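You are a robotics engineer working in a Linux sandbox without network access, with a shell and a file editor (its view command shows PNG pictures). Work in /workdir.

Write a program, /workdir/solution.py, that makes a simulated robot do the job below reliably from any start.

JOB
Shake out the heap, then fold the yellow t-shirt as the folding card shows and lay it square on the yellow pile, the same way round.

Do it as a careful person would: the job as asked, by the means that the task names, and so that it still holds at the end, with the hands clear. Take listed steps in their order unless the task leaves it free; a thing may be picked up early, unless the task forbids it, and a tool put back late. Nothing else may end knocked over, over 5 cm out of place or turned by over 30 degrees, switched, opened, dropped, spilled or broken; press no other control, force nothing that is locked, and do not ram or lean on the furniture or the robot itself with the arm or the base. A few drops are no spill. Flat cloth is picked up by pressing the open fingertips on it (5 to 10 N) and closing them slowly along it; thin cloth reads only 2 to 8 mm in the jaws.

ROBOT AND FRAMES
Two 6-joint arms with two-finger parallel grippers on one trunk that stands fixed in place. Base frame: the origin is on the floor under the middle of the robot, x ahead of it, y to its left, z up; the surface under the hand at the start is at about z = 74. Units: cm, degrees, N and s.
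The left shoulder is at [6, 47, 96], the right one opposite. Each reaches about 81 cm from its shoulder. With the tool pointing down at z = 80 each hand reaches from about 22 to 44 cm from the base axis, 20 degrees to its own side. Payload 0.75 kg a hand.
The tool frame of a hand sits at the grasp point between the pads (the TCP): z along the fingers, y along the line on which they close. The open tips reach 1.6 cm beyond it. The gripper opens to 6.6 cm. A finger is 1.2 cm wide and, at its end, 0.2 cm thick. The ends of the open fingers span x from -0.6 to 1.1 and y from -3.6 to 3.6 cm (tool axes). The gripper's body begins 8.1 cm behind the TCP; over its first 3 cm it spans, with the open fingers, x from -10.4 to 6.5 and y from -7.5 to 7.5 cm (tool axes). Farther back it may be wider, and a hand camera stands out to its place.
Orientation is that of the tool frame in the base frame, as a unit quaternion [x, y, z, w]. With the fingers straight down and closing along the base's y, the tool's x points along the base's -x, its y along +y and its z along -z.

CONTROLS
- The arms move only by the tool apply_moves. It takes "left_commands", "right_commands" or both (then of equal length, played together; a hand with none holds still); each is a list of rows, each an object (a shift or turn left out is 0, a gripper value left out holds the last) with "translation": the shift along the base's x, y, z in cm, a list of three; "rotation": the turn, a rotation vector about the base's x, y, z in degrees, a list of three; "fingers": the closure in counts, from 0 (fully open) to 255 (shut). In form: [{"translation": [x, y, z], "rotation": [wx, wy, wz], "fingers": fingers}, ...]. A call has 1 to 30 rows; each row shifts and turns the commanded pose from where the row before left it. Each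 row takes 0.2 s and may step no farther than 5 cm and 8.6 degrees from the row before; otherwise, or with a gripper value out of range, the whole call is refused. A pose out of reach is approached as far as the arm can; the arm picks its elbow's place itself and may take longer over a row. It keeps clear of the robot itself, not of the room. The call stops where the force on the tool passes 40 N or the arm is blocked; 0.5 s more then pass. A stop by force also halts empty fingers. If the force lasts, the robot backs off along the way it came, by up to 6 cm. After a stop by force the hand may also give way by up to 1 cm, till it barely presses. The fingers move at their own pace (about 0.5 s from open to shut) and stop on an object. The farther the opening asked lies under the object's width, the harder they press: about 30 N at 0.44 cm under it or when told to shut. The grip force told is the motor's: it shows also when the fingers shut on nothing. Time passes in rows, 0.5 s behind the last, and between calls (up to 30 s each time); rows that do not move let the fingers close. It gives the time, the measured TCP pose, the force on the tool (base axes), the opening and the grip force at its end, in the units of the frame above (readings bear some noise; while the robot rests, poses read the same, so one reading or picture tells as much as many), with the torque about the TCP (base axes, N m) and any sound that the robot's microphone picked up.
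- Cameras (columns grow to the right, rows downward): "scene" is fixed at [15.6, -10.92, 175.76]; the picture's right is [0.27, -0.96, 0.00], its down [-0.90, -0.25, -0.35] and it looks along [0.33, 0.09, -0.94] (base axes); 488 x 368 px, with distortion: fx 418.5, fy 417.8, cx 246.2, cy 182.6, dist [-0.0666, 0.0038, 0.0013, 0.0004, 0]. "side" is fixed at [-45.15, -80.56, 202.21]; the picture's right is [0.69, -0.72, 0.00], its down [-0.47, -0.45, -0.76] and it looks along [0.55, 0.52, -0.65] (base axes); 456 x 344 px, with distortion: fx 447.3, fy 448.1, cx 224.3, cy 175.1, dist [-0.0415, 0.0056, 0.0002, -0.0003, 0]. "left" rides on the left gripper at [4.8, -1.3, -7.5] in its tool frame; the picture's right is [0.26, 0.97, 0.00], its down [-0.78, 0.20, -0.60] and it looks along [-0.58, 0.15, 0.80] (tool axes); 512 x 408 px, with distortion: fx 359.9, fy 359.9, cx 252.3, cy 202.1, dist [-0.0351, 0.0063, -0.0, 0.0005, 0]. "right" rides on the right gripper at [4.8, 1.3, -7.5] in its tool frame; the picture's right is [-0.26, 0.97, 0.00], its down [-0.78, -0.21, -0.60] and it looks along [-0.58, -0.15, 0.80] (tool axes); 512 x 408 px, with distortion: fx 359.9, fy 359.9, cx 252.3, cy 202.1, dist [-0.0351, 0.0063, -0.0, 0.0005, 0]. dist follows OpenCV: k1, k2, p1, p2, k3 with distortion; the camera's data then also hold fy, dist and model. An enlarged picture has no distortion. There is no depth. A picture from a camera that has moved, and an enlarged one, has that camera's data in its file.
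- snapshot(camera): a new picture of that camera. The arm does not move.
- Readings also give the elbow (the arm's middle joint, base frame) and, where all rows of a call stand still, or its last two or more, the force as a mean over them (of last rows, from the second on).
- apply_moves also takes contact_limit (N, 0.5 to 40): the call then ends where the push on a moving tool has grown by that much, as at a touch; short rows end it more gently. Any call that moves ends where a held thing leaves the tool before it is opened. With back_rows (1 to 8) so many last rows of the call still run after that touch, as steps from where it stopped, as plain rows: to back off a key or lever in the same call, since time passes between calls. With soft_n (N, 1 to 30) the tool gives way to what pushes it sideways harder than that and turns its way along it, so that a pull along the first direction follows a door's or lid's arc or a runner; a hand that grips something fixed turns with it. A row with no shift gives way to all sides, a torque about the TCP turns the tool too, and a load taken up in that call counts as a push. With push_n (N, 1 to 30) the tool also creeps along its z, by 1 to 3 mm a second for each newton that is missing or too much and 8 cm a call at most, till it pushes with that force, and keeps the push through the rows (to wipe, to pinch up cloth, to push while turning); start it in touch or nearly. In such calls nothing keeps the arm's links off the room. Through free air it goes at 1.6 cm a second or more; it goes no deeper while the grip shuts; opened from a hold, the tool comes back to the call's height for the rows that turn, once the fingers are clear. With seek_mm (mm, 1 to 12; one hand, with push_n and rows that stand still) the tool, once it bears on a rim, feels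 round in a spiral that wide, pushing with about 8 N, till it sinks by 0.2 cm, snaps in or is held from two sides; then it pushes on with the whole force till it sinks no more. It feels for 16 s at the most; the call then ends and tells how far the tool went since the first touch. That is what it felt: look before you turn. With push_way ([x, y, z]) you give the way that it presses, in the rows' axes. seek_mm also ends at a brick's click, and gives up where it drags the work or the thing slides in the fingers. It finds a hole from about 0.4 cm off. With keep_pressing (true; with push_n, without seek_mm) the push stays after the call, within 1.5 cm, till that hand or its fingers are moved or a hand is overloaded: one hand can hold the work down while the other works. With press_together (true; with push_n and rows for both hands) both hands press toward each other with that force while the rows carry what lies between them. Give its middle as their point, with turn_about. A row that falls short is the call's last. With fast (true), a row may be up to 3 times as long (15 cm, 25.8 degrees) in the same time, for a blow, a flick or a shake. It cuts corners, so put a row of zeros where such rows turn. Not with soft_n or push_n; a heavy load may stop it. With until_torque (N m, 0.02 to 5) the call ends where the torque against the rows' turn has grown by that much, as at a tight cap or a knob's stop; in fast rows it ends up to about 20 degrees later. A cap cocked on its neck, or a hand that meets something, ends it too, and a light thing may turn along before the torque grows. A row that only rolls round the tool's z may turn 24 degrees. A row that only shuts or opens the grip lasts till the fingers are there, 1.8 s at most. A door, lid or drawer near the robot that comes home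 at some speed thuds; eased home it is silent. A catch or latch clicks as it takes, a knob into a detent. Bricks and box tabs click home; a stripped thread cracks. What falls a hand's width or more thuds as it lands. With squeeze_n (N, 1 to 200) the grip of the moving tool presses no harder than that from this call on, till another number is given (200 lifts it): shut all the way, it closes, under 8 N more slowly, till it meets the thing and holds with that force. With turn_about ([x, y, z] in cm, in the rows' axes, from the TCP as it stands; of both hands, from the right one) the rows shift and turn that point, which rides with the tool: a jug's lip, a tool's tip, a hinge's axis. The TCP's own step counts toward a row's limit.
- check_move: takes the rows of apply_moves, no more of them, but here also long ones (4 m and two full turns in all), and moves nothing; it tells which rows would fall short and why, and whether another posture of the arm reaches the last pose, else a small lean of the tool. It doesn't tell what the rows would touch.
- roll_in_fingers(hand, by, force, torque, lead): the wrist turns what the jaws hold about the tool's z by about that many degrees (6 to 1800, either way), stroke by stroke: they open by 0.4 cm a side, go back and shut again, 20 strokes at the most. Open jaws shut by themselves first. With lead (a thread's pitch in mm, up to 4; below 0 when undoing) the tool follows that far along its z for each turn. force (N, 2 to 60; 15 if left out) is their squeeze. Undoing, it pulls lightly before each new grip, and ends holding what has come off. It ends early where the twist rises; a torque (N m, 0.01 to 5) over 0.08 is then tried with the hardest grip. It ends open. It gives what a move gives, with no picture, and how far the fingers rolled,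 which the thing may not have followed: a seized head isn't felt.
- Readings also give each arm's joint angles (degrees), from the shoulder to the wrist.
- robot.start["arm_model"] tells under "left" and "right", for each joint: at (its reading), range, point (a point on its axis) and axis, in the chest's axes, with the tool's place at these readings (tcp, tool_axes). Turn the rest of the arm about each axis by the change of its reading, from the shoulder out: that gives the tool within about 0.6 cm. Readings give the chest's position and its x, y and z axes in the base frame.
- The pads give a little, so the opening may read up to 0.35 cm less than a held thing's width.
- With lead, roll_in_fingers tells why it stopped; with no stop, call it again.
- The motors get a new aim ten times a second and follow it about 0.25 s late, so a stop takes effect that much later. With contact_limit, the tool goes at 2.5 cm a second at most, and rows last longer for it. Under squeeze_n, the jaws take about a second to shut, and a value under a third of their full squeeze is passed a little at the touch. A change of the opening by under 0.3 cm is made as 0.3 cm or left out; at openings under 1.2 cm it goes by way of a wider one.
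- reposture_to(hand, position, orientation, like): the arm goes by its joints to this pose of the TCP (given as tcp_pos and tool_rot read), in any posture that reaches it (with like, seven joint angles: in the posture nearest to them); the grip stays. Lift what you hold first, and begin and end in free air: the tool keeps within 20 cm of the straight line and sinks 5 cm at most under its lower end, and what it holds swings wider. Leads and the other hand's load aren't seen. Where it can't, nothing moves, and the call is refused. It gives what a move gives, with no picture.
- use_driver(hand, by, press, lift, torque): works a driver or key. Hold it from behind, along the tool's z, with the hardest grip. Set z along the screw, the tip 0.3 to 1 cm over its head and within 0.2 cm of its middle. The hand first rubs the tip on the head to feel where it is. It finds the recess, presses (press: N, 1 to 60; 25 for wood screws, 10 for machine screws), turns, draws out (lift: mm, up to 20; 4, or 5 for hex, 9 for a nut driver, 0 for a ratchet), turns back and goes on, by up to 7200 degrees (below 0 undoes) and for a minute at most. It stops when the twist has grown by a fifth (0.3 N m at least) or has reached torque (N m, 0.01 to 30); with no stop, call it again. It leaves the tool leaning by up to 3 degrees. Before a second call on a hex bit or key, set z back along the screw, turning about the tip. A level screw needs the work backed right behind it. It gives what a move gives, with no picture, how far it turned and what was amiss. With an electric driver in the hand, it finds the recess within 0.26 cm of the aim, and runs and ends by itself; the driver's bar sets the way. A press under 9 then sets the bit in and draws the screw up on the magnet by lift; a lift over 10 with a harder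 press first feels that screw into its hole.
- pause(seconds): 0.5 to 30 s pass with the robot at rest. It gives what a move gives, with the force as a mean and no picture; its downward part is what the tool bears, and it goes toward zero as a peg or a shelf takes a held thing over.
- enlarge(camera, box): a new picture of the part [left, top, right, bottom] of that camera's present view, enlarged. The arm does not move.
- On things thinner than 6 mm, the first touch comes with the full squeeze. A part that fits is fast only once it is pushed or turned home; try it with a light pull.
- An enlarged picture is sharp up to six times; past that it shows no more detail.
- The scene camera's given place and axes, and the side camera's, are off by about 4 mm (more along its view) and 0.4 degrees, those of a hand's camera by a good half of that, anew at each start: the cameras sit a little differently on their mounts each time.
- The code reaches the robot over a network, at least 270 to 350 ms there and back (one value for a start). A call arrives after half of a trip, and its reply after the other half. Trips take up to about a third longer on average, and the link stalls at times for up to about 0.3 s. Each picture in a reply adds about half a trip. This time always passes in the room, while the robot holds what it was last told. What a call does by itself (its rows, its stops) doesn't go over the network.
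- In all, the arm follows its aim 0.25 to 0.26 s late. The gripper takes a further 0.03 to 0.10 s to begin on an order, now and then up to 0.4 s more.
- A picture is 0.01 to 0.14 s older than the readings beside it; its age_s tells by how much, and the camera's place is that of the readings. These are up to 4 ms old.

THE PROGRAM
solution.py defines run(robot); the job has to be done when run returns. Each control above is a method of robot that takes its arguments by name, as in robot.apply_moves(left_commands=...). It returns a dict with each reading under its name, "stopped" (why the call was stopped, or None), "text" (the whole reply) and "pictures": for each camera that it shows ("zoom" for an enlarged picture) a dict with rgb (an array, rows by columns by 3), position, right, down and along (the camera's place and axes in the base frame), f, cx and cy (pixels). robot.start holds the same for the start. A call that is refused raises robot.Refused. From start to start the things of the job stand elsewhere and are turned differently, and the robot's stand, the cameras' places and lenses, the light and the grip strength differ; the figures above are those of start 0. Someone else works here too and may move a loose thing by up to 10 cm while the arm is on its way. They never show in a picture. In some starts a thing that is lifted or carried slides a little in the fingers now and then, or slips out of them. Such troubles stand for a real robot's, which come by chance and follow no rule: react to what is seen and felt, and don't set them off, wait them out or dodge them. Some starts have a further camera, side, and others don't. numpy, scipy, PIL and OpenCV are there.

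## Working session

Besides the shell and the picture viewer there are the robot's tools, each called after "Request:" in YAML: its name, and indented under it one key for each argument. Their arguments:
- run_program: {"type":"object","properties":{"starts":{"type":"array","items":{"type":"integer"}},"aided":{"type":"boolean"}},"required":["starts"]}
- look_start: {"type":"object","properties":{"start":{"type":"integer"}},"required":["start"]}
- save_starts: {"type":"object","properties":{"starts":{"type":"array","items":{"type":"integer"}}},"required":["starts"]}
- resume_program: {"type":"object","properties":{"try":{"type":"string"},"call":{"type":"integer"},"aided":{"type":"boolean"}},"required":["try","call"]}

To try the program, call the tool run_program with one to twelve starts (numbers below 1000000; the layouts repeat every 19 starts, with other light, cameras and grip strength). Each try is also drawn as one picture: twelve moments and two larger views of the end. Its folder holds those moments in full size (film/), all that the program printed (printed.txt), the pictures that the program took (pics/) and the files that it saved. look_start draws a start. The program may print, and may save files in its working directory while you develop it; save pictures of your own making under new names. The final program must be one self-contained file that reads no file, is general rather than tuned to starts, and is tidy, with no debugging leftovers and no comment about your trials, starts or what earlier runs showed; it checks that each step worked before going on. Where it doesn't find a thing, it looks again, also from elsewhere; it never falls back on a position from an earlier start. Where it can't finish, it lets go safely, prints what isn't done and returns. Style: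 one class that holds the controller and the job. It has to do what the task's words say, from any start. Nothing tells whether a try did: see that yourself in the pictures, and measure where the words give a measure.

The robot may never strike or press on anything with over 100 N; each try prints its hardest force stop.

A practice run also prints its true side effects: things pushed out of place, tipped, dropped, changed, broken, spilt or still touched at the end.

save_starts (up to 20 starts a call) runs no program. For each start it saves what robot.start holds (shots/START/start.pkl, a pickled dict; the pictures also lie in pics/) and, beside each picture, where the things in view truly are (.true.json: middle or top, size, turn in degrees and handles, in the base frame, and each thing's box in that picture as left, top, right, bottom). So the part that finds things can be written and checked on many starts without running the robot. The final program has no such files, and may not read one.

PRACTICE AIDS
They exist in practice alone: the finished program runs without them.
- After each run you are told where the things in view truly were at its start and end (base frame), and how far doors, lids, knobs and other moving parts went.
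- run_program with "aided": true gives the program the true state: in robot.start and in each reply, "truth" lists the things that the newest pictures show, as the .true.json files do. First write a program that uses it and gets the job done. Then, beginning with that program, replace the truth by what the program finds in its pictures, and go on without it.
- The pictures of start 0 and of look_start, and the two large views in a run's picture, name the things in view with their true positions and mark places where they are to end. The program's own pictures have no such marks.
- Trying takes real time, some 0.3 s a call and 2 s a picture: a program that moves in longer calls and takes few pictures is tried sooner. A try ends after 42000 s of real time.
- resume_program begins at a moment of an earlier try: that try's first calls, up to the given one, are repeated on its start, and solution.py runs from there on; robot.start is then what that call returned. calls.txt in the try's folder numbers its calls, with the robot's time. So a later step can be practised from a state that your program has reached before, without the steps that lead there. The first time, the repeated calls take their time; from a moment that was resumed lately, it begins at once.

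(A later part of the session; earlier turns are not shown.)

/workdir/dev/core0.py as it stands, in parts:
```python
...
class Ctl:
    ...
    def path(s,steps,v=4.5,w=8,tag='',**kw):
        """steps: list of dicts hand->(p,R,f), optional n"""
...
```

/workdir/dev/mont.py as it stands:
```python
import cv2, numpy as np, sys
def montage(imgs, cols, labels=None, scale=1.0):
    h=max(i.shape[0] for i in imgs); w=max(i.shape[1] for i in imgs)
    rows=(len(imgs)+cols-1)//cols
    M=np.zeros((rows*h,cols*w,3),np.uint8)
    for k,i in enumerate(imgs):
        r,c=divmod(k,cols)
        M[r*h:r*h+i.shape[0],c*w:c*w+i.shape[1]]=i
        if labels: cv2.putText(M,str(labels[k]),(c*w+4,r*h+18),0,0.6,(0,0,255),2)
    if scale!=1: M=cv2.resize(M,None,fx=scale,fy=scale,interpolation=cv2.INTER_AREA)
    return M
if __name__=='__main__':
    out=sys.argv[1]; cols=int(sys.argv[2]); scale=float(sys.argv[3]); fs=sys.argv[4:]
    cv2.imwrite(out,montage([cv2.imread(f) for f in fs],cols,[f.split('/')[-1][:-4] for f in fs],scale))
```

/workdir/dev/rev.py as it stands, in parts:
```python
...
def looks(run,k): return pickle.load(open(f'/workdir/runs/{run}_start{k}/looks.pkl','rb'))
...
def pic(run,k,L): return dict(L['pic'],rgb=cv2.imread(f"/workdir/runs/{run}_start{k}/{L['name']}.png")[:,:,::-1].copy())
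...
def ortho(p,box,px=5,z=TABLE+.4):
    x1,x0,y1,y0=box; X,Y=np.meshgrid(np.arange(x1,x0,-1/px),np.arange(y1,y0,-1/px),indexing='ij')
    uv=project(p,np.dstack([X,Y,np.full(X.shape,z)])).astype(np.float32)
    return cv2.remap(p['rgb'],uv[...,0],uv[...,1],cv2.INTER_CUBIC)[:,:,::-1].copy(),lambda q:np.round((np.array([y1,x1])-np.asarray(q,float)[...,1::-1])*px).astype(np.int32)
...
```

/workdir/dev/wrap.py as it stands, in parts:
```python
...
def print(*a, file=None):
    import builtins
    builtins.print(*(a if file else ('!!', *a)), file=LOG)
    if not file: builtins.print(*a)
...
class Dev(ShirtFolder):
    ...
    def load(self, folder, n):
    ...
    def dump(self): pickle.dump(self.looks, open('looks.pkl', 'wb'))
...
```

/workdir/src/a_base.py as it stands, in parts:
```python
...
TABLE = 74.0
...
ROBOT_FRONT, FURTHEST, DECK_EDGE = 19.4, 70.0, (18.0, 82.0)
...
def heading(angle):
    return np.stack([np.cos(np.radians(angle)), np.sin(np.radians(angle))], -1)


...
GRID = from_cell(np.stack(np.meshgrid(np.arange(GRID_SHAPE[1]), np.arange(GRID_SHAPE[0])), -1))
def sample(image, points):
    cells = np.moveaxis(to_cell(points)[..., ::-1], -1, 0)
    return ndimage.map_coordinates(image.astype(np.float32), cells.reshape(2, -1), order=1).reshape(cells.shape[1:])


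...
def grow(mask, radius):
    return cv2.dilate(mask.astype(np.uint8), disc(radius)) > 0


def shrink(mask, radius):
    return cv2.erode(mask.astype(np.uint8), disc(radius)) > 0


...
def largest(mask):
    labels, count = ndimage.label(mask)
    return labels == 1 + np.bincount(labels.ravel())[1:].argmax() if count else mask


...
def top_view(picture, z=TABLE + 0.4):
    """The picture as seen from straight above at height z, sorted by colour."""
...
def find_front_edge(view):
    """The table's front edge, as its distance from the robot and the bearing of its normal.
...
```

```bash
cd /workdir && ls runs/055_start76 | head -40; grep -v '^ *$' runs/055_start76/log.txt | cut -c1-230 | sed -n 1,70p
```

```text
calls.txt
film
film.png
log.txt
looks.pkl
pics
printed.txt
solution.py
states.pkl
sv01_survey.png
sv02_survey.png
sv03_take_first_corner.png
sv04_hang_and_trail.png
sv05_hang_and_drape.png
sv06_take_side.png
sv07_take_side.png
sv08_take_side.png
sv09_take_first_corner.png
sv10_take_first_corner.png
sv11_take_first_corner.png
sv12_take_first_corner.png
sv13_take_first_corner.png
sv14_take_first_corner.png
sv15_take_first_corner.png
sv16_take_first_corner.png
sv17_take_first_corner.png
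sv18_take_first_corner.png
sv19_take_first_corner.png
sv20_take_first_corner.png
sv21_take_first_corner.png
sv22_take_first_corner.png
sv23_take_first_corner.png
sv24_take_first_corner.png
sv25_take_first_corner.png
sv26_take_first_corner.png
sv27_take_first_corner.png
sv28_take_first_corner.png
sv29_take_first_corner.png
sv30_take_first_corner.png
sv31_take_first_corner.png
variant {}
== survey call 0 wall 0 t 0.0
[1] survey 6r wall 3 t 2.1  left joints allow a turn about the tool's z of: [170.0, -170.0] | right joints allow a turn about the tool's z of: [170.0, -170.0]
     l [19.7, 61.1, 104.4, 0.6, -1.0, 47.3] err [-0.3, -0.9, 0.4] F [-2.1, -0.6, -1.1] w 6.59 q [-47, -31, 0, 119, 1, 92, 0]
     r [19.6, -65.3, 104.6, 0.2, 0.7, -53.7] err [-0.4, 0.7, 0.6] F [-1.6, 0.5, -1.3] w 6.59 q [-54, -24, 0, 114, 1, 91, 0]
  look v01_survey 3 T [[42.4, -15.5, 74.1], [38.4, -9.7, 74.1], [43.3, 1.2, 74.1], [45.0, -7.3, 74.1]] neck [43.2, -7.9, 81.6] open 0.17 top 84.3 pile [40.9, 25.7, 5.5]
  look v02_survey 5 T [[42.4, -15.5, 74.1], [38.4, -9.7, 74.1], [43.3, 1.2, 74.1], [45.0, -7.3, 74.1]] neck [43.2, -7.9, 81.6] open 0.17 top 84.3 pile [40.9, 25.7, 5.5]
  side shift [0.23088701 0.95358611 0.        ] right -48.400000000000006
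== calibrate call 5 wall 14 t 2.1
  errors [0.4, -0.1, 0.7, -0.5, -1.7, -1.3, -0.3, -0.4, 2.1, 1.3] [-0.3, 0.2, 0.8] [0.2, 0.0, 0.4] edge 20.0 right -48.400000000000006
## attempt 0
== shake_out call 57 wall 107 t 69.3
== take_first_corner call 57 wall 107 t 69.3
  look v03_take_first_corner 59 T [[42.4, -15.5, 74.1], [38.4, -9.7, 74.1], [43.3, 1.2, 74.1], [45.0, -7.3, 74.1]] neck [43.2, -7.9, 81.6] open 0.17 top 84.3 pile [40.9, 25.7, 5.5]
  sleeve None 0.07
  sleeve None 0.05
  pinch {'right': [43.4, 1.8, 74.0, 4.9, 6.3, 51.9]} [3.5]
[60] take_first_corner 11r wall 119 t 74.4  right joints allow a turn about the tool's z of: [170.0, -170.0]
     r [43.0, 1.8, 76.3, 4.7, 7.5, 52.0] err [-0.3, 0.0, 0.2] F [-0.4, 0.1, 0.3] w 3.49 q [53, 58, 0, 50, -1, 63, 2]
[61] take_first_corner 6r push wall 331 t 81.2  right joints allow a turn about the tool's z of: [170.0, -170.0]
     r [43.7, 1.8, 74.4, 5.1, 8.0, 51.6] err [0.0, 0.0, -0.1] F [0.5, 1.4, 6.8] w 0.7 q [53, 60, 0, 49, -1, 60, 1]
  widths [0.7] {'right': [0.3, -0.0]} gap 72.6
== take_side call 61 wall 331 t 81.2
== hang_and_trail call 61 wall 331 t 81.2
[62] hang_and_trail 10r wall 419 t 84.0  right joints allow a turn about the tool's z of: [180.0, -160.0]
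     r [41.9, -13.9, 141.2, 52.9, 51.0, 52.2] err [1.0, 1.0, -0.8] F [-0.1, -0.1, -1.0] w 0.48 q [43, 2, 0, 43, 1, 61, -9]
[63] hang_and_trail 12r wall 494 t 87.3  right joints allow a turn about the tool's z of: [180.0, -160.0]
     r [42.0, -14.0, 141.2, 53.1, 51.5, 52.4] err [1.0, 1.0, -0.8] F [0.7, 1.3, -1.0] w 0.48 q [42, 1, 0, 44, 2, 60, -10]
[64] hang_and_trail 25r wall 625 t 93.3  right joints allow a turn about the tool's z of: [210.0, -130.0]
     r [40.1, -40.3, 89.9, -1.3, 1.0, 51.7] err [0.2, -0.1, 0.9] F [0.7, 0.8, -0.8] w 0.45 q [11, 4, 0, 113, -1, 63, -40]
  look v04_hang_and_trail 66 T [[36.4, 1.6, 74.9], [42.9, -15.8, 76.1], [40.5, -39.8, 89.9], [37.2, -7.1, 74.2]] neck [46.6, -29.7, 74.2] open 0.31 top 91.1 pile [40.9, 25.7, 5.5]
== make_room call 66 wall 645 t 93.3
  pinch {'left': [36.2, 0.2, 74.0, 0.0, -0.0, -71.9]} [3.5]
[67] take_side 10r wall 730 t 98.0  left joints allow a turn about the tool's z of: [160.0, -190.0]
     l [35.9, 0.4, 76.6, -1.3, -0.4, -71.3] err [-0.3, 0.2, 0.5] F [0.1, -1.0, 1.4] w 3.49 q [58, 56, 0, 54, 1, 72, -14]
[68] take_side 6r push wall 873 t 104.8  left joints allow a turn about the tool's z of: [160.0, -190.0]
     l [36.2, 0.1, 74.3, -1.2, -1.0, -71.4] err [-0.3, 0.1, 0.1] F [-1.9, 2.3, 7.1] w 0.51 q [57, 58, 0, 53, 1, 70, -15]
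  widths [0.51] {'left': [0.0, -0.1]} gap 43.5
== hang_and_drape call 68 wall 873 t 104.8
[69] hang_and_drape 10r wall 932 t 107.8  left joints allow a turn about the tool's z of: [140.0, -200.0] | right joints allow a turn about the tool's z of: [220.0, -130.0]
     l [45.9, 6.8, 122.5, 33.2, -36.6, -72.5] err [-0.1, -1.2, -1.5] F [1.5, -4.0, 1.7] w 0.29 q [46, 16, 0, 47, 2, 69, -27]
     r [46.7, -41.1, 123.4, 19.7, 4.4, 52.5] err [0.6, 0.5, -0.6] F [1.0, 0.0, -1.3] w 0.45 q [8, 8, 0, 44, 0, 108, -44]
[70] hang_and_drape 12r wall 990 t 111.1  left joints allow a turn about the tool's z of: [140.0, -200.0] | right joints allow a turn about the tool's z of: [220.0, -130.0]
     l [46.2, 7.2, 122.5, 32.8, -36.1, -72.7] err [0.2, -0.8, -1.5] F [-1.4, -0.2, -1.9] w 0.29 q [45, 16, 0, 46, 2, 70, -28]
     r [46.7, -41.0, 123.6, 20.2, 4.6, 52.6] err [0.7, 0.5, -0.4] F [0.6, 0.1, -1.9] w 0.45 q [8, 8, 0, 43, 0, 108, -44]
[71] hang_and_drape 22r wall 1086 t 116.3  left joints allow a turn about the tool's z of: [50.0, -290.0] | right joints allow a turn about the tool's z of: [190.0, -120.0]
     l [25.3, 8.1, 77.5, -1.4, 1.6, -180.7] err [-0.2, 0.2, 0.5] F [0.3, -1.3, 0.6] w 0.32 q [64, 34, 0, 94, 0, 55, -117]
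     r [25.6, -39.3, 77.9, -0.5, 1.2, 51.8] err [0.1, 0.1, 0.9] F [-0.2, 1.3, 0.4] w 0.45 q [20, 1, 0, 151, 1, 28, -32]
  look v05_hang_and_drape 73 T [[27.6, 7.0, 76.9], [34.6, -18.2, 75.8], [26.2, -39.0, 77.9], [46.3, -9.1, 74.3]] neck [35.1, -34.8, 74.2] open 0.43 top 79.1 pile [40.9, 25.7, 5.5]
[74] take_side 1r wall 1136 t 118.8  right joints allow a turn about the tool's z of: [210.0, -140.0]
     r [26.9, -39.5, 76.7, -1.1, 1.0, 52.1] err [-0.5, 0.0, 0.7] F [-1.2, 1.5, 0.2] w 0.45 q [19, 6, 0, 148, 1, 26, -34]
[75] take_side 6r wall 1174 t 121.2  right joints allow a turn about the tool's z of: [200.0, -140.0]
     r [26.9, -39.6, 85.8, -1.6, 1.0, 52.0] err [-0.6, -0.1, 0.3] F [-0.7, 0.3, -1.5] w 3.17 q [19, -12, 0, 142, 0, 51, -33]
[76] take_side 7r wall 1201 t 123.4  right joints allow a turn about the tool's z of: [170.0, -170.0]
     r [20.0, -65.6, 104.5, 0.5, 0.6, -53.0] err [0.0, 0.4, 0.5] F [-0.8, 0.9, -0.9] w 3.17 q [-53, -24, 0, 113, -1, 90, 0]
  look v06_take_side 78 T [[27.5, 7.1, 76.7], [27.7, 4.0, 45.9], [17.6, 10.0, 23.3], [25.7, 4.6, 39.9]] neck [23.8, 9.1, 30.0] open 0.09 top 78.2 pile [40.9, 25.7, 5.5]
  look v07_take_side 80 T [[27.5, 7.2, 76.7], [27.6, 3.7, 45.9], [16.9, 8.7, 23.3], [25.5, 4.1, 39.9]] neck [23.4, 8.3, 30.0] open 0.09 top 78.2 pile [40.9, 25.7, 5.5]
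[81] take_side 7r wall 1264 t 128.1  right joints allow a turn about the tool's z of: [110.0, -230.0]
     r [26.2, -12.5, 104.3, -0.1, -0.2, -0.7] err [0.2, -0.5, 0.3] F [-1.9, -2.0, -1.4] w 6.56 q [61, 7, 0, 81, -2, 91, 61]
[83] take_side 3r wall 1289 t 130.0  right joints allow a turn about the tool's z of: [120.0, -220.0]
     r [26.3, -26.0, 104.4, -0.0, -0.0, -0.2] err [0.3, 0.0, 0.4] F [1.3, 1.7, 0.4] w 6.56 q [47, -13, 0, 104, -2, 88, 47]
[85] take_side 3r wall 1307 t 131.9  right joints allow a turn about the tool's z of: [150.0, -190.0]
     r [26.4, -40.1, 104.7, -0.0, 0.6, -0.5] err [0.4, -0.1, 0.7] F [1.1, 1.4, 0.4] w 6.56 q [19, -28, 0, 116, -1, 91, 19]
[87] take_side 4r wall 1325 t 134.0  right joints allow a turn about the tool's z of: [170.0, -170.0]
     r [20.3, -65.3, 104.1, 0.4, 0.9, -53.5] err [0.3, 0.7, 0.1] F [-1.5, 0.6, -1.8] w 6.56 q [-52, -24, 0, 114, -1, 90, 1]
  look v08_take_side 89 T [[27.4, 7.3, 76.6], [27.0, 3.6, 45.7], [16.1, 9.9, 23.3], [24.8, 4.1, 39.8]] neck [22.8, 8.5, 29.9] open 0.09 top 78.1 pile [40.9, 25.7, 5.5]
!! A step went wrong: the shirt is not to be seen.
[90] start 6r wall 1356 t 138.0  right joints allow a turn about the tool's z of: [170.0, -170.0]
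     r [20.3, -65.7, 113.9, 0.6, 0.8, -53.9] err [0.3, 0.3, 0.4] F [-0.4, 2.2, -2.0] w 3.17 q [-53, -20, 0, 92, -1, 108, 1]
[91] start 2r wall 1365 t 139.2  right joints allow a turn about the tool's z of: [170.0, -170.0]
```

```bash
cd /workdir && cat dev/wrap.py | head -220; cat dev/rev.py; cat dev/off.py
```

```text
# ================================================================ development only
import re, copy, os, time, pickle, traceback, functools
class TimeUp(Exception): pass
LOG = open('log.txt', 'w', buffering=1)
def say(*a): print(*a, file=LOG)
CLEAR = 'mock' in os.getcwd()
_expect = expect
def expect(condition, complaint):
    if not condition: say('!! EXPECT', complaint)
    if not (SOFT and any(w in complaint for w in SOFT)): _expect(condition, complaint)
def print(*a, file=None):
    import builtins
    builtins.print(*(a if file else ('!!', *a)), file=LOG)
    if not file: builtins.print(*a)
def r1(v): return np.round(np.asarray(v, float), 1).tolist()

class Dev(ShirtFolder):
    def __init__(self, robot):
        self.t0, self.n, self.nv, self.phase, self.T, self.looks = time.time(), 0, 0, 'start', None, []
        self.states, self.memo = {}, {}
        self.cams = {c: dict({k: v for k, v in p.items() if k != 'rgb'}, shape=p['rgb'].shape) for c, p in robot.start['pictures'].items() if c in ('scene', 'side')}
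        robot.start['pictures'].setdefault('scene', dict(position=[15, -11, 176]))
        super().__init__(robot)
    def call(self, control, **kw):
        if time.time() - self.t0 > WALL: raise TimeUp()
        r = super().call(control, **kw); self.n += 1
        if control not in ('snapshot', 'enlarge') and self.phase != 'calibrate':
            n = len(kw.get('left_commands') or kw.get('right_commands') or [])
            say(f"[{self.n}] {self.phase} {n}r{' push' if 'push_n' in kw else ''} wall {time.time()-self.t0:.0f} t {r['time_s']}", r['stopped'] or '', ' | '.join(l for l in r['text'].splitlines() if l.strip() and not re.match(r'(time_s|left_|right_|chest)', l))[:300] if not r['stopped'] else '')
            if CLEAR and len(self.held) == 2: say('      clear', round(clearance(*(bulk(h, self.reading(h)) for h in HANDS)), 1))
            for h in HANDS:
                if h + '_commands' in kw:
                    say('    ', h[0], r1(self.where(h)), 'err', r1((self.reading(h) - self.sent[h])[:3]), 'F', r[h + '_contact_force'], 'w', r[h + '_gripper_width'], 'q', np.round(r[h + '_joint angles']).astype(int).tolist())
        for t in r.get('truth') or []:
            if t['name'] == 'yellow t-shirt': self.T = t
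        if r.get('truth'): self.truth = r['truth']
        self.keep()
        return r
    KEEP = ('errors', 'aim', 'sent', 'held', 'edge', 'right_limit', 'frame', 'pile', 'pile_was', 'pile_top', 'print_spot', 'side_shift', 'cams', 'T', 'memo')
    def keep(self):
        self.states[self.n] = copy.deepcopy({k: getattr(self, k, None) for k in self.KEEP})
        if self.free is not None: self.states['free'] = np.packbits(self.free)
        pickle.dump(self.states, open('states.pkl', 'wb'))
    def load(self, folder, n):
        all_ = pickle.load(open(f'/workdir/runs/{folder}/states.pkl', 'rb'))
        self.__dict__.update(all_[n]); self.n = n; self.free = np.unpackbits(all_['free']).reshape(GRID_SHAPE) > 0
        self.obstacles = GRID[grow(shrink(~self.free, 1.0), 1.0) & (GRID[..., 0] > self.edge + 4)]
        if CLEAR:
            for h in HANDS:
                R = orientation(self.sent[h]); self.robot.r[h + '_tcp_pos'] = (self.sent[h][:3] - FINGERTIP * R.apply(UP)).tolist(); self.robot.r[h + '_tool_rot'] = R.as_quat().tolist()
            self.state = self.robot.r
        self.scene = dict(self.cams['scene'], rgb=np.zeros(self.cams['scene']['shape'], np.uint8))
    def hand_pic(self, tag, hand):
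        cv2.imwrite(f'z_{tag}_{hand}.png', self.snapshot(hand)['rgb'][:, :, ::-1])
    def look(self, *others):
        super().look(*others)
        self.nv += 1; self.lookname = f'v{self.nv:02d}_{self.phase}'
        if self.T: say('  look', self.lookname, self.n, 'T', self.T['own_corners'], 'neck', self.T['neck'], 'open', self.T['lies_open'], 'top', self.T['top_z'], 'pile', None if self.pile is None else r1(self.pile))
        else: say('  look', self.lookname, self.n, 'pile', None if self.pile is None else r1(self.pile))
        self.looks.append(dict(name=self.lookname, call=self.n, T=self.T, truth=getattr(self, 'truth', None), rim=self.rim.astype(np.float32), frame=None if self.frame is None else self.frame.copy(), pile=self.pile, held={h: self.where(h) for h in self.held}, grips=[],
                               pic={k: v for k, v in self.scene.items() if k != 'rgb'}))
        cv2.imwrite(self.lookname + '.png', self.scene['rgb'][:, :, ::-1])
        if len(self.pictures) > 1: cv2.imwrite('s' + self.lookname + '.png', self.pictures[1]['rgb'][:, :, ::-1])
        self.dump(); self.keep()
    def dump(self): pickle.dump(self.looks, open('looks.pkl', 'wb'))
    flips, MINFLIPS = 0, 0
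    def choose_frame(self):
        r = super().choose_frame(); say('  plan', r1(self.frame), r1(r)); return r
    def spread_out(self): self.flips = 0; super().spread_out()
    def fit_frame(self, beyond):
        ok = super().fit_frame(beyond)
        if beyond > 0: return ok
        self.flips += 1; self.looks[-1]['frame'] = self.misfit[1].copy(); self.dump()
        say('  ready', ok, 'flip', self.flips, 'area', int(self.shirt.sum() / 25), 'purple', r1((self.view.purple & shrink(self.shirt, 2)).sum() / 25), 'misfit', r1(self.misfit[0]), r1(self.misfit[1]), 'truth', r1(local(self.T['own_corners'], self.misfit[1])) if self.T else '')
        return ok
    def check_stack(self):
        pile_closeup('brush')(self); self.say_print()
        super().check_stack()
    def say_print(self):
        own = local(GRID[largest(self.pile_view(self.pictures).purple & (norm(GRID - self.pile[:2]) < 15))], self.pile)
        say('  print', r1(len(own) / 25), r1(own.mean(0)) if len(own) else None)
    def print_on_pile(self):
        s = super().print_on_pile(); say('  spot', s is not None and r1(s), 'corners', r1(local(self.T['corners'], self.pile)) if self.T else ''); return s
    def find_free_table(self): super().find_free_table(); say('  side shift', self.side_shift, 'right', self.right_limit)
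    def side_line(self, side):
        e = super().side_line(side); say('  line', side, r1(e[0]), r1(e[1]), {h: r1(local(self.where(h), self.frame)) for h in self.held}); return e
    def ends(self):
        e = super().ends(); say('  ends', r1(e), 'sides', r1([self.side_at(s, e[0] + 3, e[1] - 4) for s in (-1, 1)])); return e
    def note(self, tag):
        if tag == 'stack': pile_closeup('stack')(self); self.say_print(); return
        p = np.mean([self.where(h)[:3] for h in self.held], 0)
        if tag == 'down': say('  down gap', r1(self.gap()), {h: r1(local(self.where(h), self.frame)) for h in HANDS}, 'frame', r1(self.frame), 'misfit', r1(self.misfit[0]))
        elif tag == 'hung': self.closeup(f'hung{self.n}', p[:2], 32, p[2] - 20, ('side',)); self.look(); say('  hung', {h: r1(self.where(h)[:3]) for h in HANDS}, self.T and self.T['own_corners'])
        else:
            say('  at', tag, {h: r1(np.r_[local(self.where(h), self.pile), self.where(h)[2]]) for h in HANDS}, [self.width(h) for h in HANDS])
            self.closeup(f'{tag}{self.n}', p[:2] if tag == 'hang' else self.pile, 22, p[2] - 10 if tag == 'hang' else PILE_TOP, ('scene', 'side'))
    def draw_strip(self, hem, collar):
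        h = super().draw_strip(hem, collar); say('  drawn', r1(hem), r1(collar), 'height', r1(h), 'frame', r1(self.frame)); return h
    def pinch(self, grips, *a):
        say('  pinch', {h: r1(g.pose) for h, g in grips.items()}, [r1(g.opening) for g in grips.values()]); self.looks[-1]['grips'] += [(g.pose + g.opening / 2 * g.sweep, g.opening) for g in grips.values()]; self.dump()
        super().pinch(grips, *a)
        say('  widths', [self.width(h) for h in grips], {h: r1(self.where(h)[:2] - g.pose[:2]) for h, g in grips.items()}, 'gap', r1(self.gap()))
    def calibrate(self):
        super().calibrate(); say('  errors', r1(np.degrees(self.errors[:10])), r1(self.errors[10:13]), r1(np.degrees(self.errors[13:])), 'edge', self.edge, 'right', self.right_limit)
    def pusher(self, *a):
        p = super().pusher(*a)
        if p: say('  push', r1(a), p[0], r1(p[1][0]))
        return p
    def closeup(self, tag, centre, half=20, z=TABLE, cams=('scene',)):
        for cam in cams:
            if cam not in self.cams: continue
            ref = self.cams[cam]
            uv = project(ref, [at(np.asarray(centre)[:2] + (i * half, j * half), z) for i, j in ((1, 0), (-1, 0), (0, 1), (0, -1))]); H, W = ref['shape'][:2]
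            lo = np.clip(uv.min(0), 0, [W - 8, H - 8]); hi = np.clip(uv.max(0), lo + 8, [W, H])
            p = self.call('enlarge', camera=cam, box=[int(lo[0]), int(lo[1]), int(hi[0]), int(hi[1])])['pictures']['zoom']
            cv2.imwrite(f'z_{tag}_{cam}.png', p['rgb'][:, :, ::-1]); pickle.dump({k: v for k, v in p.items() if k != 'rgb'}, open(f'z_{tag}_{cam}.pkl', 'wb'))

def phase(name):
    inner = getattr(Dev, name)
    @functools.wraps(inner)
    def wrapped(self, *a, **k):
        outer, self.phase = self.phase, name
        say('==', name, 'call', self.n, 'wall', round(time.time() - self.t0), 't', self.state['time_s'])
        try:
            result = inner(self, *a, **k)
            if name in AFTER: AFTER[name](self)
            return result
        finally: self.phase = outer
    setattr(Dev, name, wrapped)
def shirt_closeup(tag, half): return lambda s: s.closeup(f'{tag}{s.n}', GRID[s.shirt].mean(0), half, cams=('scene',))
def pile_closeup(tag): return lambda s: (s.closeup(f'{tag}{s.n}', s.pile, 20, PILE_TOP, ('scene', 'side')), s.look(), say('  TRUTH', [{k: t[k] for k in t if k != 'box'} for t in getattr(s, 'truth', None) or [] if 'yellow' in t['name']]))
AFTER = {'lay_face_down': shirt_closeup('near', 28), 'fold_far_side': shirt_closeup('far', 28), 'fold_hem': shirt_closeup('hem', 20)}
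_find_sleeve = find_sleeve
def find_sleeve(shirt, *a):
    t = time.process_time(); s = _find_sleeve(shirt, *a); say('  sleeve', s and (r1(s.tip), s.side, s.collar), round(time.process_time() - t, 2)); return s
for _n in ('survey', 'calibrate', 'shake_out', 'take_side', 'take_first_corner', 'hang_and_trail', 'hang_and_drape', 'spread_out', 'turn_over', 'lay_face_down', 'fold_far_side', 'make_room', 'fold_hem', 'fetch_pile', 'stack', 'return_pile', 'clear_pile', 'lay_aside'):
    phase(_n)

def run(robot):
    start = int(os.getcwd().split('start')[-1]) if 'start' in os.getcwd() else 0
    d = Dev(robot); var = variant(start); d.__dict__.update(var); say('variant', var)
    try: main(d)
    except TimeUp: say('!! TIME UP')
    except RuntimeError as e: say('!! FAILED', e)
    except Exception: say('!! ' + traceback.format_exc())
    say('== end', 'call', d.n, 'wall', round(time.time() - d.t0), 't', d.state['time_s'])
"""Review helpers: python dev/rev.py RUN pattern [starts...] -> tmp/a.png"""
import sys,pickle,glob,os,re; sys.path.insert(0,'/workdir/dev')
from mont import montage
exec(open('/workdir/src/a_base.py').read())
def looks(run,k): return pickle.load(open(f'/workdir/runs/{run}_start{k}/looks.pkl','rb'))
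def starts(run): return sorted(int(p.split('start')[-1]) for p in glob.glob(f'/workdir/runs/{run}_start*'))
def pic(run,k,L): return dict(L['pic'],rgb=cv2.imread(f"/workdir/runs/{run}_start{k}/{L['name']}.png")[:,:,::-1].copy())
def zpic(path): return dict(pickle.load(open(path[:-4]+'.pkl','rb')),rgb=cv2.imread(path)[:,:,::-1].copy())
def ortho(p,box,px=5,z=TABLE+.4):
    x1,x0,y1,y0=box; X,Y=np.meshgrid(np.arange(x1,x0,-1/px),np.arange(y1,y0,-1/px),indexing='ij')
    uv=project(p,np.dstack([X,Y,np.full(X.shape,z)])).astype(np.float32)
    return cv2.remap(p['rgb'],uv[...,0],uv[...,1],cv2.INTER_CUBIC)[:,:,::-1].copy(),lambda q:np.round((np.array([y1,x1])-np.asarray(q,float)[...,1::-1])*px).astype(np.int32)
def draw(run,k,L,box=eval(os.environ.get("BOX","75,15,25,-55")),px=4,rim=True,outline=True):
    o,c=ortho(pic(run,k,L),box,px)
    if rim:
        for q in c(L['rim'])[::2]:
            if 0<=q[0]<o.shape[1] and 0<=q[1]<o.shape[0]: o[q[1],q[0]]=(255,0,0)
    if outline and L['frame'] is not None and re.search('lay_face|fold|turn_over',L['name']):
        lo=-10.1 if re.search('fold|turn',L['name']) else -99; hi=10.1 if re.search('far|hem',L['name']) else 99
        cv2.polylines(o,[c(place(np.clip(OUTLINE,(lo,-99),(hi,99)),L['frame']))],True,(0,255,0),1)
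    if L['T']:
        for p,col in zip(L['T']['own_corners'],[(0,160,0),(0,90,0),(255,255,0),(0,120,255)]): cv2.circle(o,tuple(c(p).tolist()),4,col,1)
    for g,op in L['grips']: cv2.line(o,*(tuple(c(g[:2]+s*op/2*heading(g[5]+90)).tolist()) for s in(1,-1)),(0,0,255),2)
    for g in L['held'].values(): cv2.drawMarker(o,tuple(c(g).tolist()),(255,255,255),cv2.MARKER_CROSS,8)
    return o
if __name__=='__main__':
    run,pat=sys.argv[1:3]; ks=[int(a) for a in sys.argv[3:]] or starts(run); ims=[];lab=[]
    for k in ks:
        for L in looks(run,k):
            if re.search(pat,L['name']): ims.append(draw(run,k,L,px=float(os.environ.get('PX',4)))); lab.append(f"{k} {L['name'][:3]} {L['name'][4:][-9:]}")
    cv2.imwrite('/workdir/tmp/a.png',montage(ims,int(os.environ.get('COLS',6)),lab,1)); print(len(ims))
"""Offline: rebuild the controller's state at a saved look. f=restore(run,k,name)"""
import sys; sys.path.insert(0,'/workdir/dev')
from rev import *
exec(open('/workdir/src/b_job.py').read())
def restore(run,k,name):
    L=[L for L in looks(run,k) if re.search(name,L['name'])][0] if isinstance(name,str) else name
    st=pickle.load(open(f'/workdir/shots/{k if k<38 else k%19}/start.pkl','rb'))
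    class R:
        start=st
        def check_move(**k): return {'text':'every row is in reach'}
    f=ShirtFolder(R); all_=pickle.load(open(f'/workdir/runs/{run}_start{k}/states.pkl','rb'))
    f.__dict__.update(all_[L['call']]); f.free=np.unpackbits(all_['free']).reshape(GRID_SHAPE)>0
    if f.edge: f.obstacles=GRID[grow(shrink(~f.free,1.0),1.0)&(GRID[...,0]>f.edge+4)]
    sc=pic(run,k,L); sp=f"/workdir/runs/{run}_start{k}/s{L['name']}.png"; P={'scene':sc}
    if f.side_shift is None: f.side_shift=np.zeros(3)
    if os.path.exists(sp): P['side']=dict(f.cams['side'],rgb=cv2.imread(sp)[:,:,::-1].copy())
    else: st['pictures'].pop('side',None)
    f.snapshot=lambda c: P[c]
    f.look(); f.L=L; f.all=all_
    return f
```

```bash
cd /workdir && cat > tmp/e76.py <<'EOF'
import sys; sys.path.insert(0,'/workdir/dev')
from rev import *
L=looks('055',76)[0]; p=pic('055',76,L); v=top_view(p)
print(find_front_edge(v))
a=cv2.resize(p['rgb'][:,:,::-1],None,fx=1.6,fy=1.6)
b=v.rgb[:,:,::-1].copy(); c=b.copy(); c[~v.wood]=(0,0,0)
cv2.imwrite('/workdir/tmp/a.png',montage([a,b,c],2,['scene','top','wood'],1))
EOF
python tmp/e76.py
```

```text
(np.float64(20.0), np.float64(0.0))
```

View /workdir/tmp/a.png

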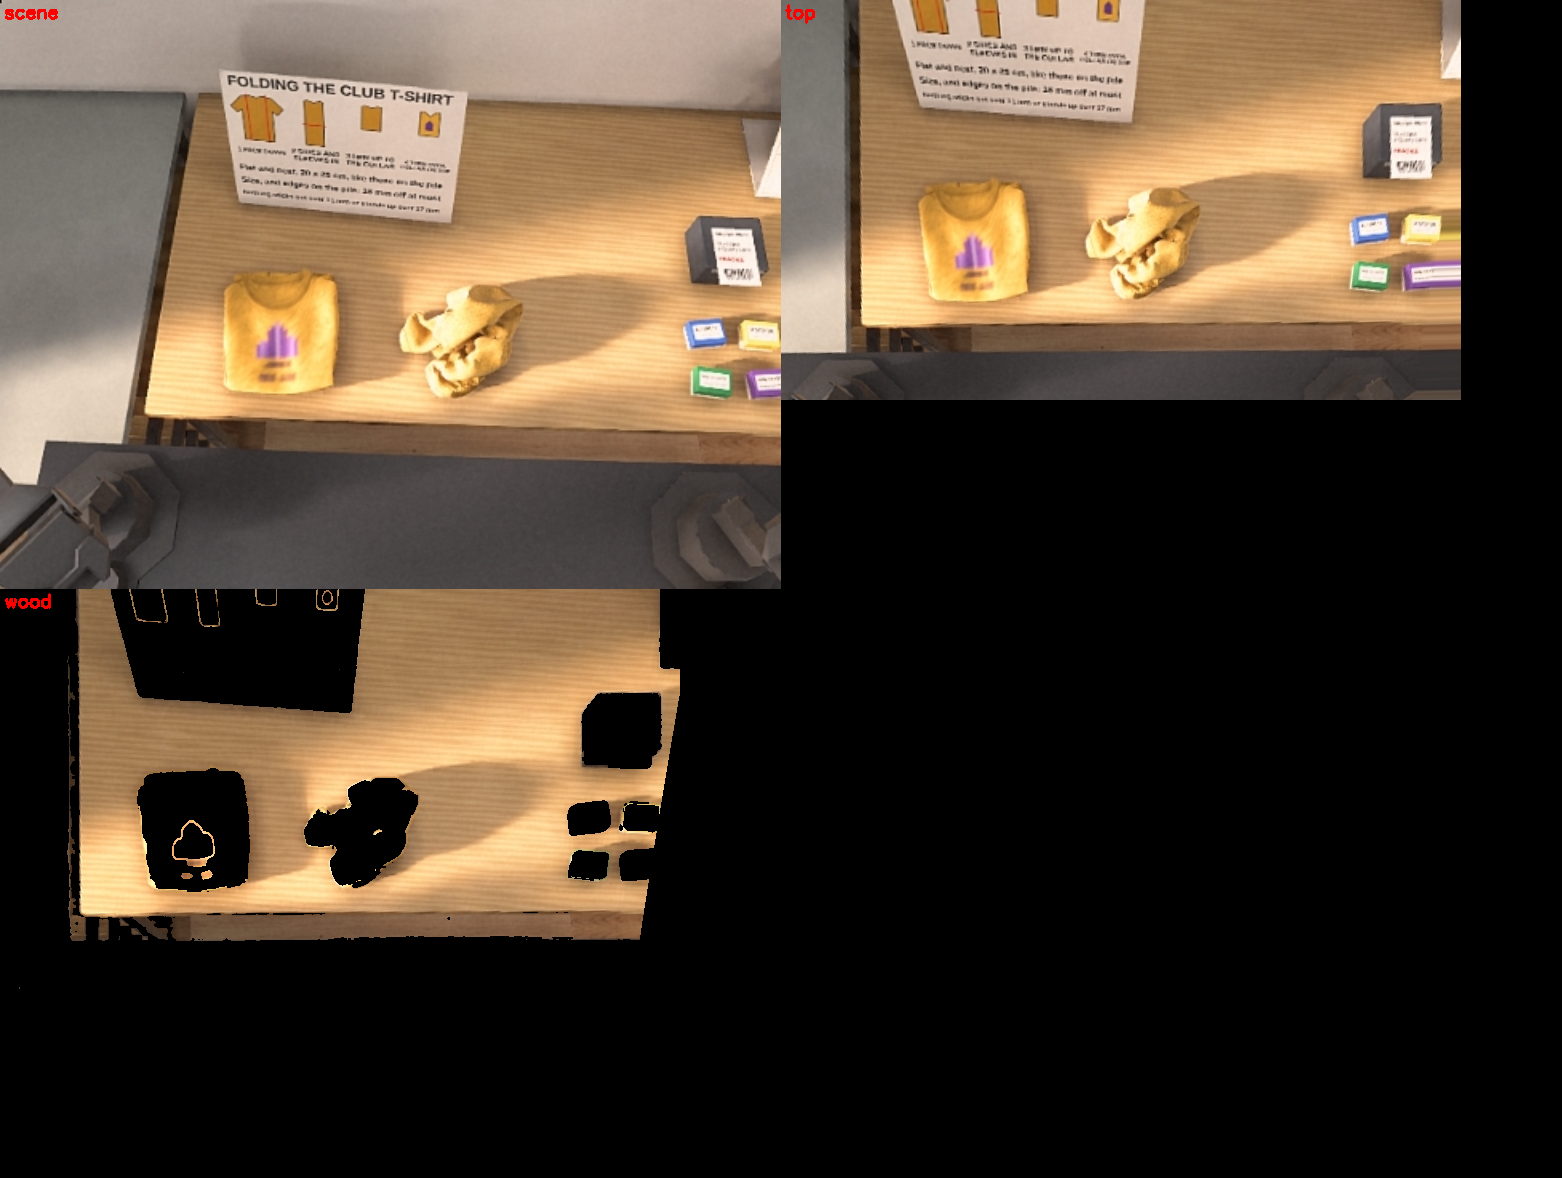

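```bash
cd /workdir && cat > tmp/edge.py <<'EOF'
import sys; sys.path.insert(0,'/workdir/dev')
from rev import *
from multiprocessing import Pool
TRUE={**dict.fromkeys((0,1,2,3,6,5,16,18,11),25),**dict.fromkeys((4,8,10,15,17,12),20),**dict.fromkeys((7,9,14),30)}
def peaks(view):
    red, green, blue = np.moveaxis(np.log(view.rgb + 4.0), -1, 0)
    cloth = largest(shrink(view.yellow, 1))
    angles, distances, along = np.arange(-54.0, 55.0), np.arange(16, 48, 0.25), np.arange(-50.0, 50.0)
    lines = np.array([distances[:, None, None] * heading(a) + along[:, None] * heading(a + 90) for a in angles])
    wood = sample(view.wood & shrink(view.seen, 1.5) & ~grow(view.yellow, 2), lines)[:, 8:] > 0.5
    change = 0
    for shade, step in ((green, 0.3), (red - green, 0.05), (green - blue, 0.2)):
        values = sample(shade, lines)
        slope = (np.clip((values[:, 6:-2] - values[:, 2:-6]) / step, -1, 1) * wood).sum(-1)
        further_in = np.roll(slope, -6, 1)
        change += (slope - further_in) ** 2 * (abs(slope) > abs(further_in))
    distances = distances[4:-4]
    possible = (distances > ROBOT_FRONT) & (distances < (GRID[cloth] @ heading(angles).T).min(0, initial=40)[:, None])
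    score = change * possible * (change == ndimage.maximum_filter(change, (5, 9)))
    idx=np.argsort(-score.ravel())[:4]
    return [(float(distances[c]),float(angles[r]),int(np.sqrt(score[r,c]))) for r,c in zip(*np.unravel_index(idx,score.shape))]
items={}
for p in sorted(glob.glob('/workdir/runs/*_start*/looks.pkl')):
    run,k=p.split('/')[-2].split('_start'); 
    if int(run)>=20:
        try:
            L=looks(run,int(k))[0]
            if 'survey' in L['name']: items[int(k)]=(run,int(k))
        except Exception: pass
for p in glob.glob('/workdir/shots/*/start.pkl'):
    k=int(p.split('/')[-2]); items.setdefault(k,(None,k))
def one(it):
    run,k=it
    p=pic(run,k,looks(run,k)[0]) if run else pickle.load(open(f'/workdir/shots/{k}/start.pkl','rb'))['pictures']['scene']
    c=np.array(p['position']); deck=c[0]+(18-c[0])*(c[2]-74.4)/(c[2]-82)
    v=top_view(p)
    return k,run,round(deck,1),find_front_edge(v),peaks(v)
if __name__=='__main__':
    res=Pool(2).map(one,[items[k] for k in sorted(items) if k%19!=13])
    pickle.dump(res,open('/workdir/tmp/edge.pkl','wb'))
    weak=[];false=[]
    for k,run,deck,e,pk in res:
        t=TRUE[k%19]
        if abs(e[0]-t)>1.6: print('WRONG',k,run,t,deck,e,pk)
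        tr=[p for p in pk if abs(p[0]-t)<1.6 and abs(p[1])<3]
        if t>20: weak.append((tr[0][2] if tr else 0,k))
        fl=[p for p in pk if p[0]>t+1.6]
        if fl: false.append((fl[0][2],k,fl[0]))
    print(len(res)); print(sorted(weak)[:12]); print(sorted(false)[::-1][:12]); print(np.percentile([r[2] for r in res],[0,50,90,100]))
EOF
time python tmp/edge.py
```

```text
WRONG 4 None 20 18.4 (np.float64(25.25), np.float64(-1.0)) [(25.25, -1.0, 50), (29.0, 10.0, 44), (26.75, 6.0, 43), (24.5, 10.0, 38)]
WRONG 27 040 20 17.8 (np.float64(24.0), np.float64(-5.0)) [(24.0, -5.0, 45), (19.75, -12.0, 29), (20.25, 7.0, 29), (26.0, -4.0, 23)]
WRONG 45 None 30 16.9 (np.float64(26.25), np.float64(5.0)) [(26.25, 5.0, 44), (26.25, -5.0, 43), (27.5, 5.0, 42), (29.0, -2.0, 40)]
WRONG 50 042 20 19.0 (np.float64(24.25), np.float64(2.0)) [(24.25, 2.0, 66), (27.0, 7.0, 54), (28.75, 10.0, 44), (32.5, 15.0, 39)]
WRONG 76 055 25 19.4 (np.float64(20.0), np.float64(0.0)) [(20.0, 0.0, 137), (22.5, -3.0, 56), (25.75, 0.0, 53), (24.25, 1.0, 53)]
WRONG 84 046 20 17.2 (np.float64(24.75), np.float64(-3.0)) [(24.75, -3.0, 41), (23.0, 0.0, 40), (27.0, -6.0, 36), (21.0, 6.0, 32)]
WRONG 206 None 25 19.0 (np.float64(19.75), np.float64(0.0)) [(19.75, 0.0, 147), (25.75, 0.0, 100), (23.5, -2.0, 43), (30.75, -11.0, 23)]
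WRONG 224 None 20 18.7 (np.float64(25.5), np.float64(4.0)) [(25.5, 4.0, 56), (25.75, -4.0, 31), (27.0, -2.0, 27), (28.25, 11.0, 26)]
WRONG 252 None 25 19.3 (np.float64(19.75), np.float64(0.0)) [(19.75, 0.0, 150), (25.5, 0.0, 132), (22.0, -3.0, 63), (28.75, -5.0, 39)]
WRONG 268 None 25 16.7 (19.4, 0) [(20.75, -2.0, 30), (37.25, 5.0, 30), (39.25, 16.0, 20), (38.75, 13.0, 20)]
160
[(0, 268), (39, 73), (40, 7), (40, 45), (46, 37), (51, 229), (51, 263), (52, 18), (52, 249), (53, 76), (53, 258), (54, 218)]
[(66, 50, (24.25, 2.0, 66)), (65, 245, (25.5, 3.0, 65)), (65, 1, (27.5, -4.0, 65)), (57, 90, (33.5, -4.0, 57)), (56, 224, (25.5, 4.0, 56)), (52, 66, (33.5, -3.0, 52)), (51, 56, (31.75, 8.0, 51)), (51, 30, (28.0, -3.0, 51)), (50, 205, (33.0, 16.0, 50)), (50, 4, (25.25, -1.0, 50)), (49, 240, (27.25, 4.0, 49)), (49, 62, (28.5, 5.0, 49))]
[14.8 17.8 18.9 19.4]
real	1m45.759s
user	3m9.428s
sys	0m5.223s
```

```bash
cd /workdir && cat > tmp/edge2.py <<'EOF'
import sys; sys.path.insert(0,'/workdir/dev'); sys.path.insert(0,'/workdir/tmp')
from edge import *
def both(k):
    run,_=items[k]
    if run:
        L=looks(run,k)[0]; sc=pic(run,k,L); sp=f"/workdir/runs/{run}_start{k}/s{L['name']}.png"
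        if not os.path.exists(sp): return sc,None
        cams=pickle.load(open(f'/workdir/runs/{run}_start{k}/states.pkl','rb'))[L['call']]['cams']
        return sc,dict(cams['side'],rgb=cv2.imread(sp)[:,:,::-1].copy())
    P=pickle.load(open(f'/workdir/shots/{k}/start.pkl','rb'))['pictures']; return P['scene'],P.get('side')
if __name__=='__main__':
    ims=[];lab=[]
    for k in map(int,sys.argv[1:]):
        for p in both(k):
            ims.append(ortho(p,(45,12,55,-55),6)[0] if p else np.zeros((198,660,3),np.uint8)); lab.append(f'{k} {items[k][0]} true {TRUE[k%19]}')
    cv2.imwrite('/workdir/tmp/a.png',montage(ims,2,lab,1))
EOF
python tmp/edge2.py 268 73 7 45 229 263 50 && echo ok
```

```text
ok
```

View /workdir/tmp/a.png

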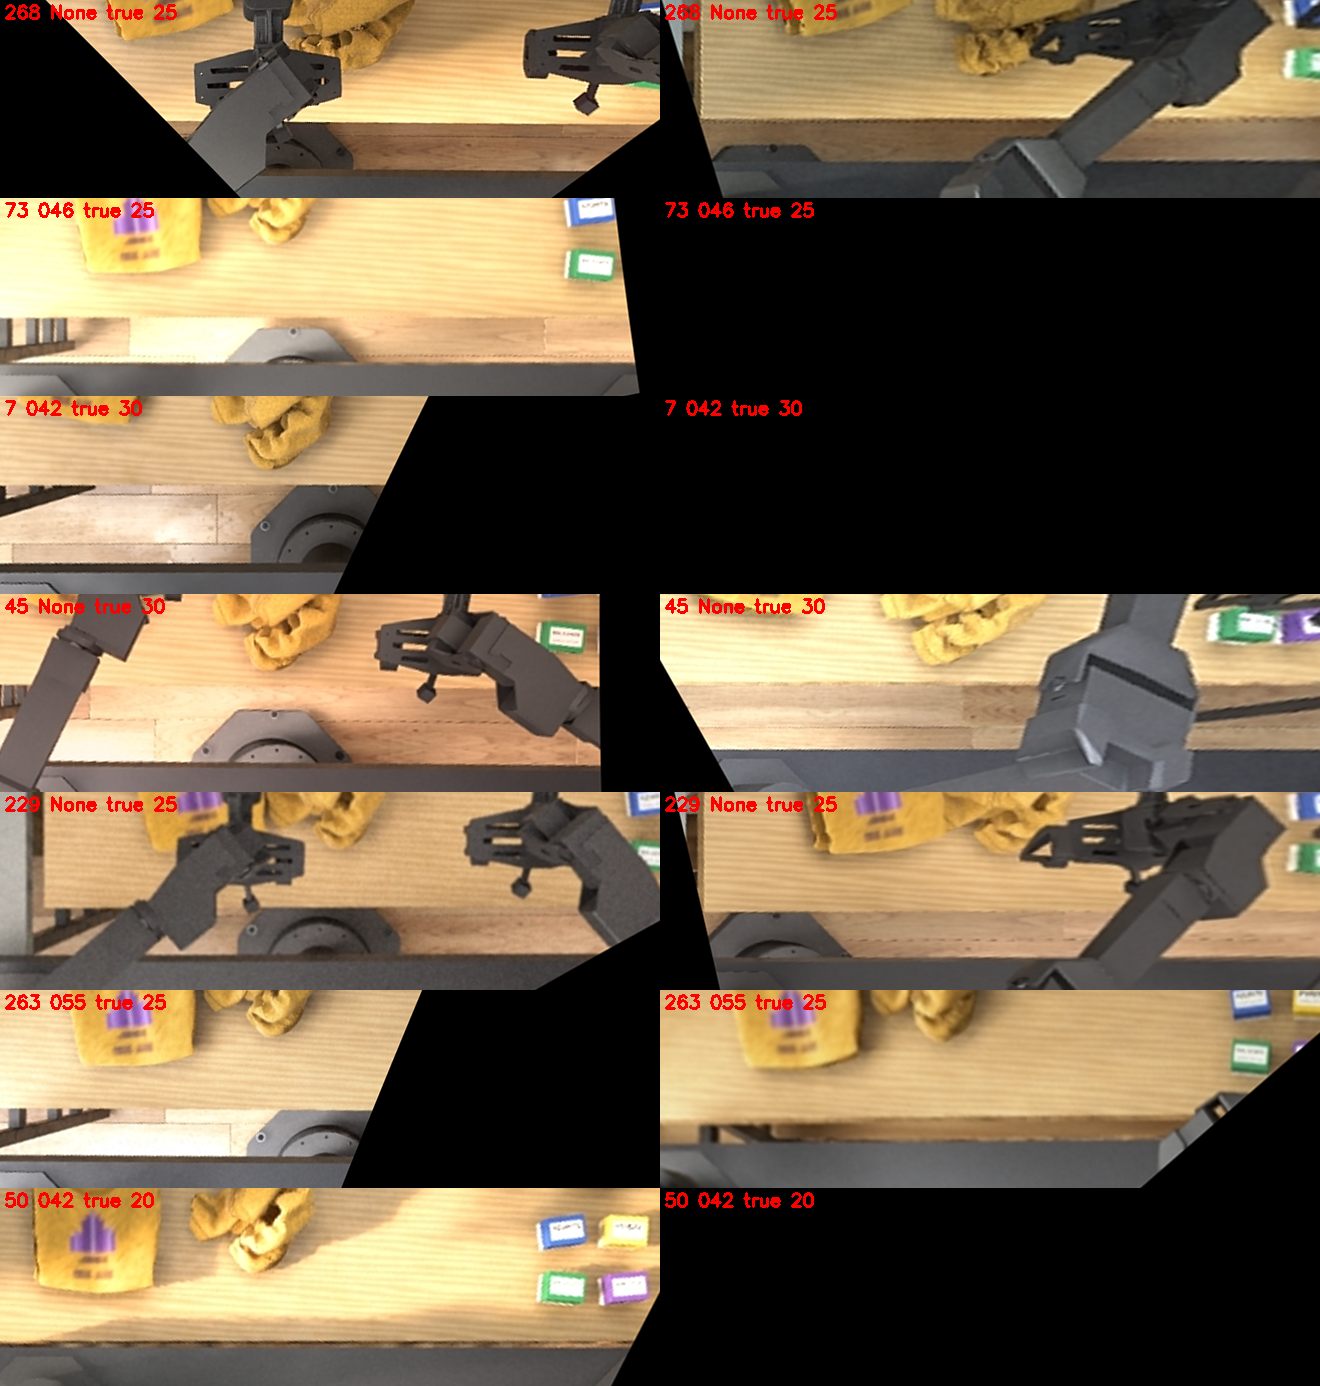

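```bash
cd /workdir && cat > tmp/edge3.py <<'EOF'
import sys; sys.path.insert(0,'/workdir/dev'); sys.path.insert(0,'/workdir/tmp')
from edge2 import *
angles, distances, along = np.arange(-54.0, 55.0), np.arange(16, 48, 0.25), np.arange(-50.0, 50.0)
def evidence(picture):
    view=top_view(picture); camera=picture['position']
    deck=camera[0]+(DECK_EDGE[0]-camera[0])*(camera[2]-TABLE)/(camera[2]-DECK_EDGE[1])
    red, green, blue = np.moveaxis(np.log(view.rgb + 4.0), -1, 0)
    lines = np.array([distances[:, None, None] * heading(a) + along[:, None] * heading(a + 90) for a in angles])
    table=(view.wood|view.yellow) & shrink(view.seen, 1.5) & ~grow(shrink(view.yellow,1), 3)&(GRID[...,0]>max(deck+2.5,22.5))
    wood = sample(table, lines)[:, 8:] > 0.5
    change = 0
    for shade, step in ((green, 0.3), (red - green, 0.05), (green - blue, 0.2)):
        values = sample(shade, lines)
        slope = (np.clip((values[:, 6:-2] - values[:, 2:-6]) / step, -1, 1) * wood).sum(-1)
        further_in = np.roll(slope, -6, 1)
        change += (slope - further_in) ** 2 * (abs(slope) > abs(further_in))
    return change.astype(np.float32),(GRID[largest(shrink(view.yellow, 1))] @ heading(angles).T).min(0, initial=40)
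def one(k): return k,[evidence(p) for p in both(k) if p]
if __name__=='__main__':
    pickle.dump(Pool(2).map(one,sorted(items)),open('/workdir/tmp/edge3.pkl','wb'))
EOF
time python tmp/edge3.py; cat > tmp/edge4.py <<'EOF'
import sys; sys.path.insert(0,'/workdir/dev'); sys.path.insert(0,'/workdir/tmp')
from edge3 import *
res=pickle.load(open('/workdir/tmp/edge3.pkl','rb')); d=distances[4:-4]
for mode in ('scene','both'):
    weak=[];false=[];n=0
    for k,ev in res:
        if mode=='both' and len(ev)<2: continue
        n+=1
        change=ev[0][0] if mode=='scene' else (np.mean([ndimage.gaussian_filter1d(ndimage.maximum_filter1d(np.sqrt(e[0]),5,1),0.7,1) for e in ev],0))**2
        score=change*((d>21.5)&(d<ev[0][1][:,None]))*(change==ndimage.maximum_filter(change,(5,9)))
        pk=[(float(d[c]),float(angles[r]),int(np.sqrt(score[r,c]))) for r,c in zip(*np.unravel_index(np.argsort(-(score*d).ravel())[:4],score.shape))]
        if k%19==13: print('13:',k,pk[0]); continue
        t=TRUE[k%19]
        if t>20:
            weak.append((pk[0][2],k))
            if abs(pk[0][0]-t)>1.6: print('WRONG',k,t,pk)
        else: false.append((pk[0][2],k,pk[0][:2]))
    print(mode,n,'weak',sorted(weak)[:10],'\nfalse',sorted(false)[::-1][:8])
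EOF
python tmp/edge4.py
```

```text
13: 13 (31.0, 44.0, 67)
13: 32 (31.5, 45.0, 50)
WRONG 45 30 [(26.25, 5.0, 44), (26.25, -5.0, 43), (27.5, 5.0, 42), (29.0, -2.0, 40)]
13: 260 (31.0, 45.0, 73)
13: 279 (30.25, 45.0, 58)
scene 164 weak [(40, 7), (44, 45), (51, 229), (51, 263), (52, 249), (52, 268), (53, 258), (54, 218), (56, 18), (59, 211)] 
false [(82, 255, (21.75, 0.0)), (66, 245, (25.5, 3.0)), (66, 50, (24.25, 2.0)), (56, 224, (25.5, 4.0)), (50, 205, (33.25, 16.0)), (50, 4, (25.25, -1.0)), (49, 240, (27.25, 4.0)), (43, 281, (21.75, 0.0))]
13: 13 (30.5, 44.0, 45)
13: 32 (31.25, 45.0, 51)
13: 260 (30.75, 45.0, 53)
13: 279 (30.0, 45.0, 53)
both 96 weak [(32, 258), (49, 237), (53, 229), (57, 218), (58, 45), (60, 18), (60, 272), (62, 208), (62, 209), (70, 235)] 
false [(57, 245, (25.25, 3.0)), (56, 224, (25.5, 4.0)), (45, 240, (27.0, 3.0)), (43, 251, (24.75, 0.0)), (41, 255, (21.75, 0.0)), (40, 4, (25.25, -1.0)), (34, 213, (25.75, 0.0)), (32, 15, (23.0, 0.0))]
real	1m39.034s
user	3m2.424s
sys	0m4.465s
```

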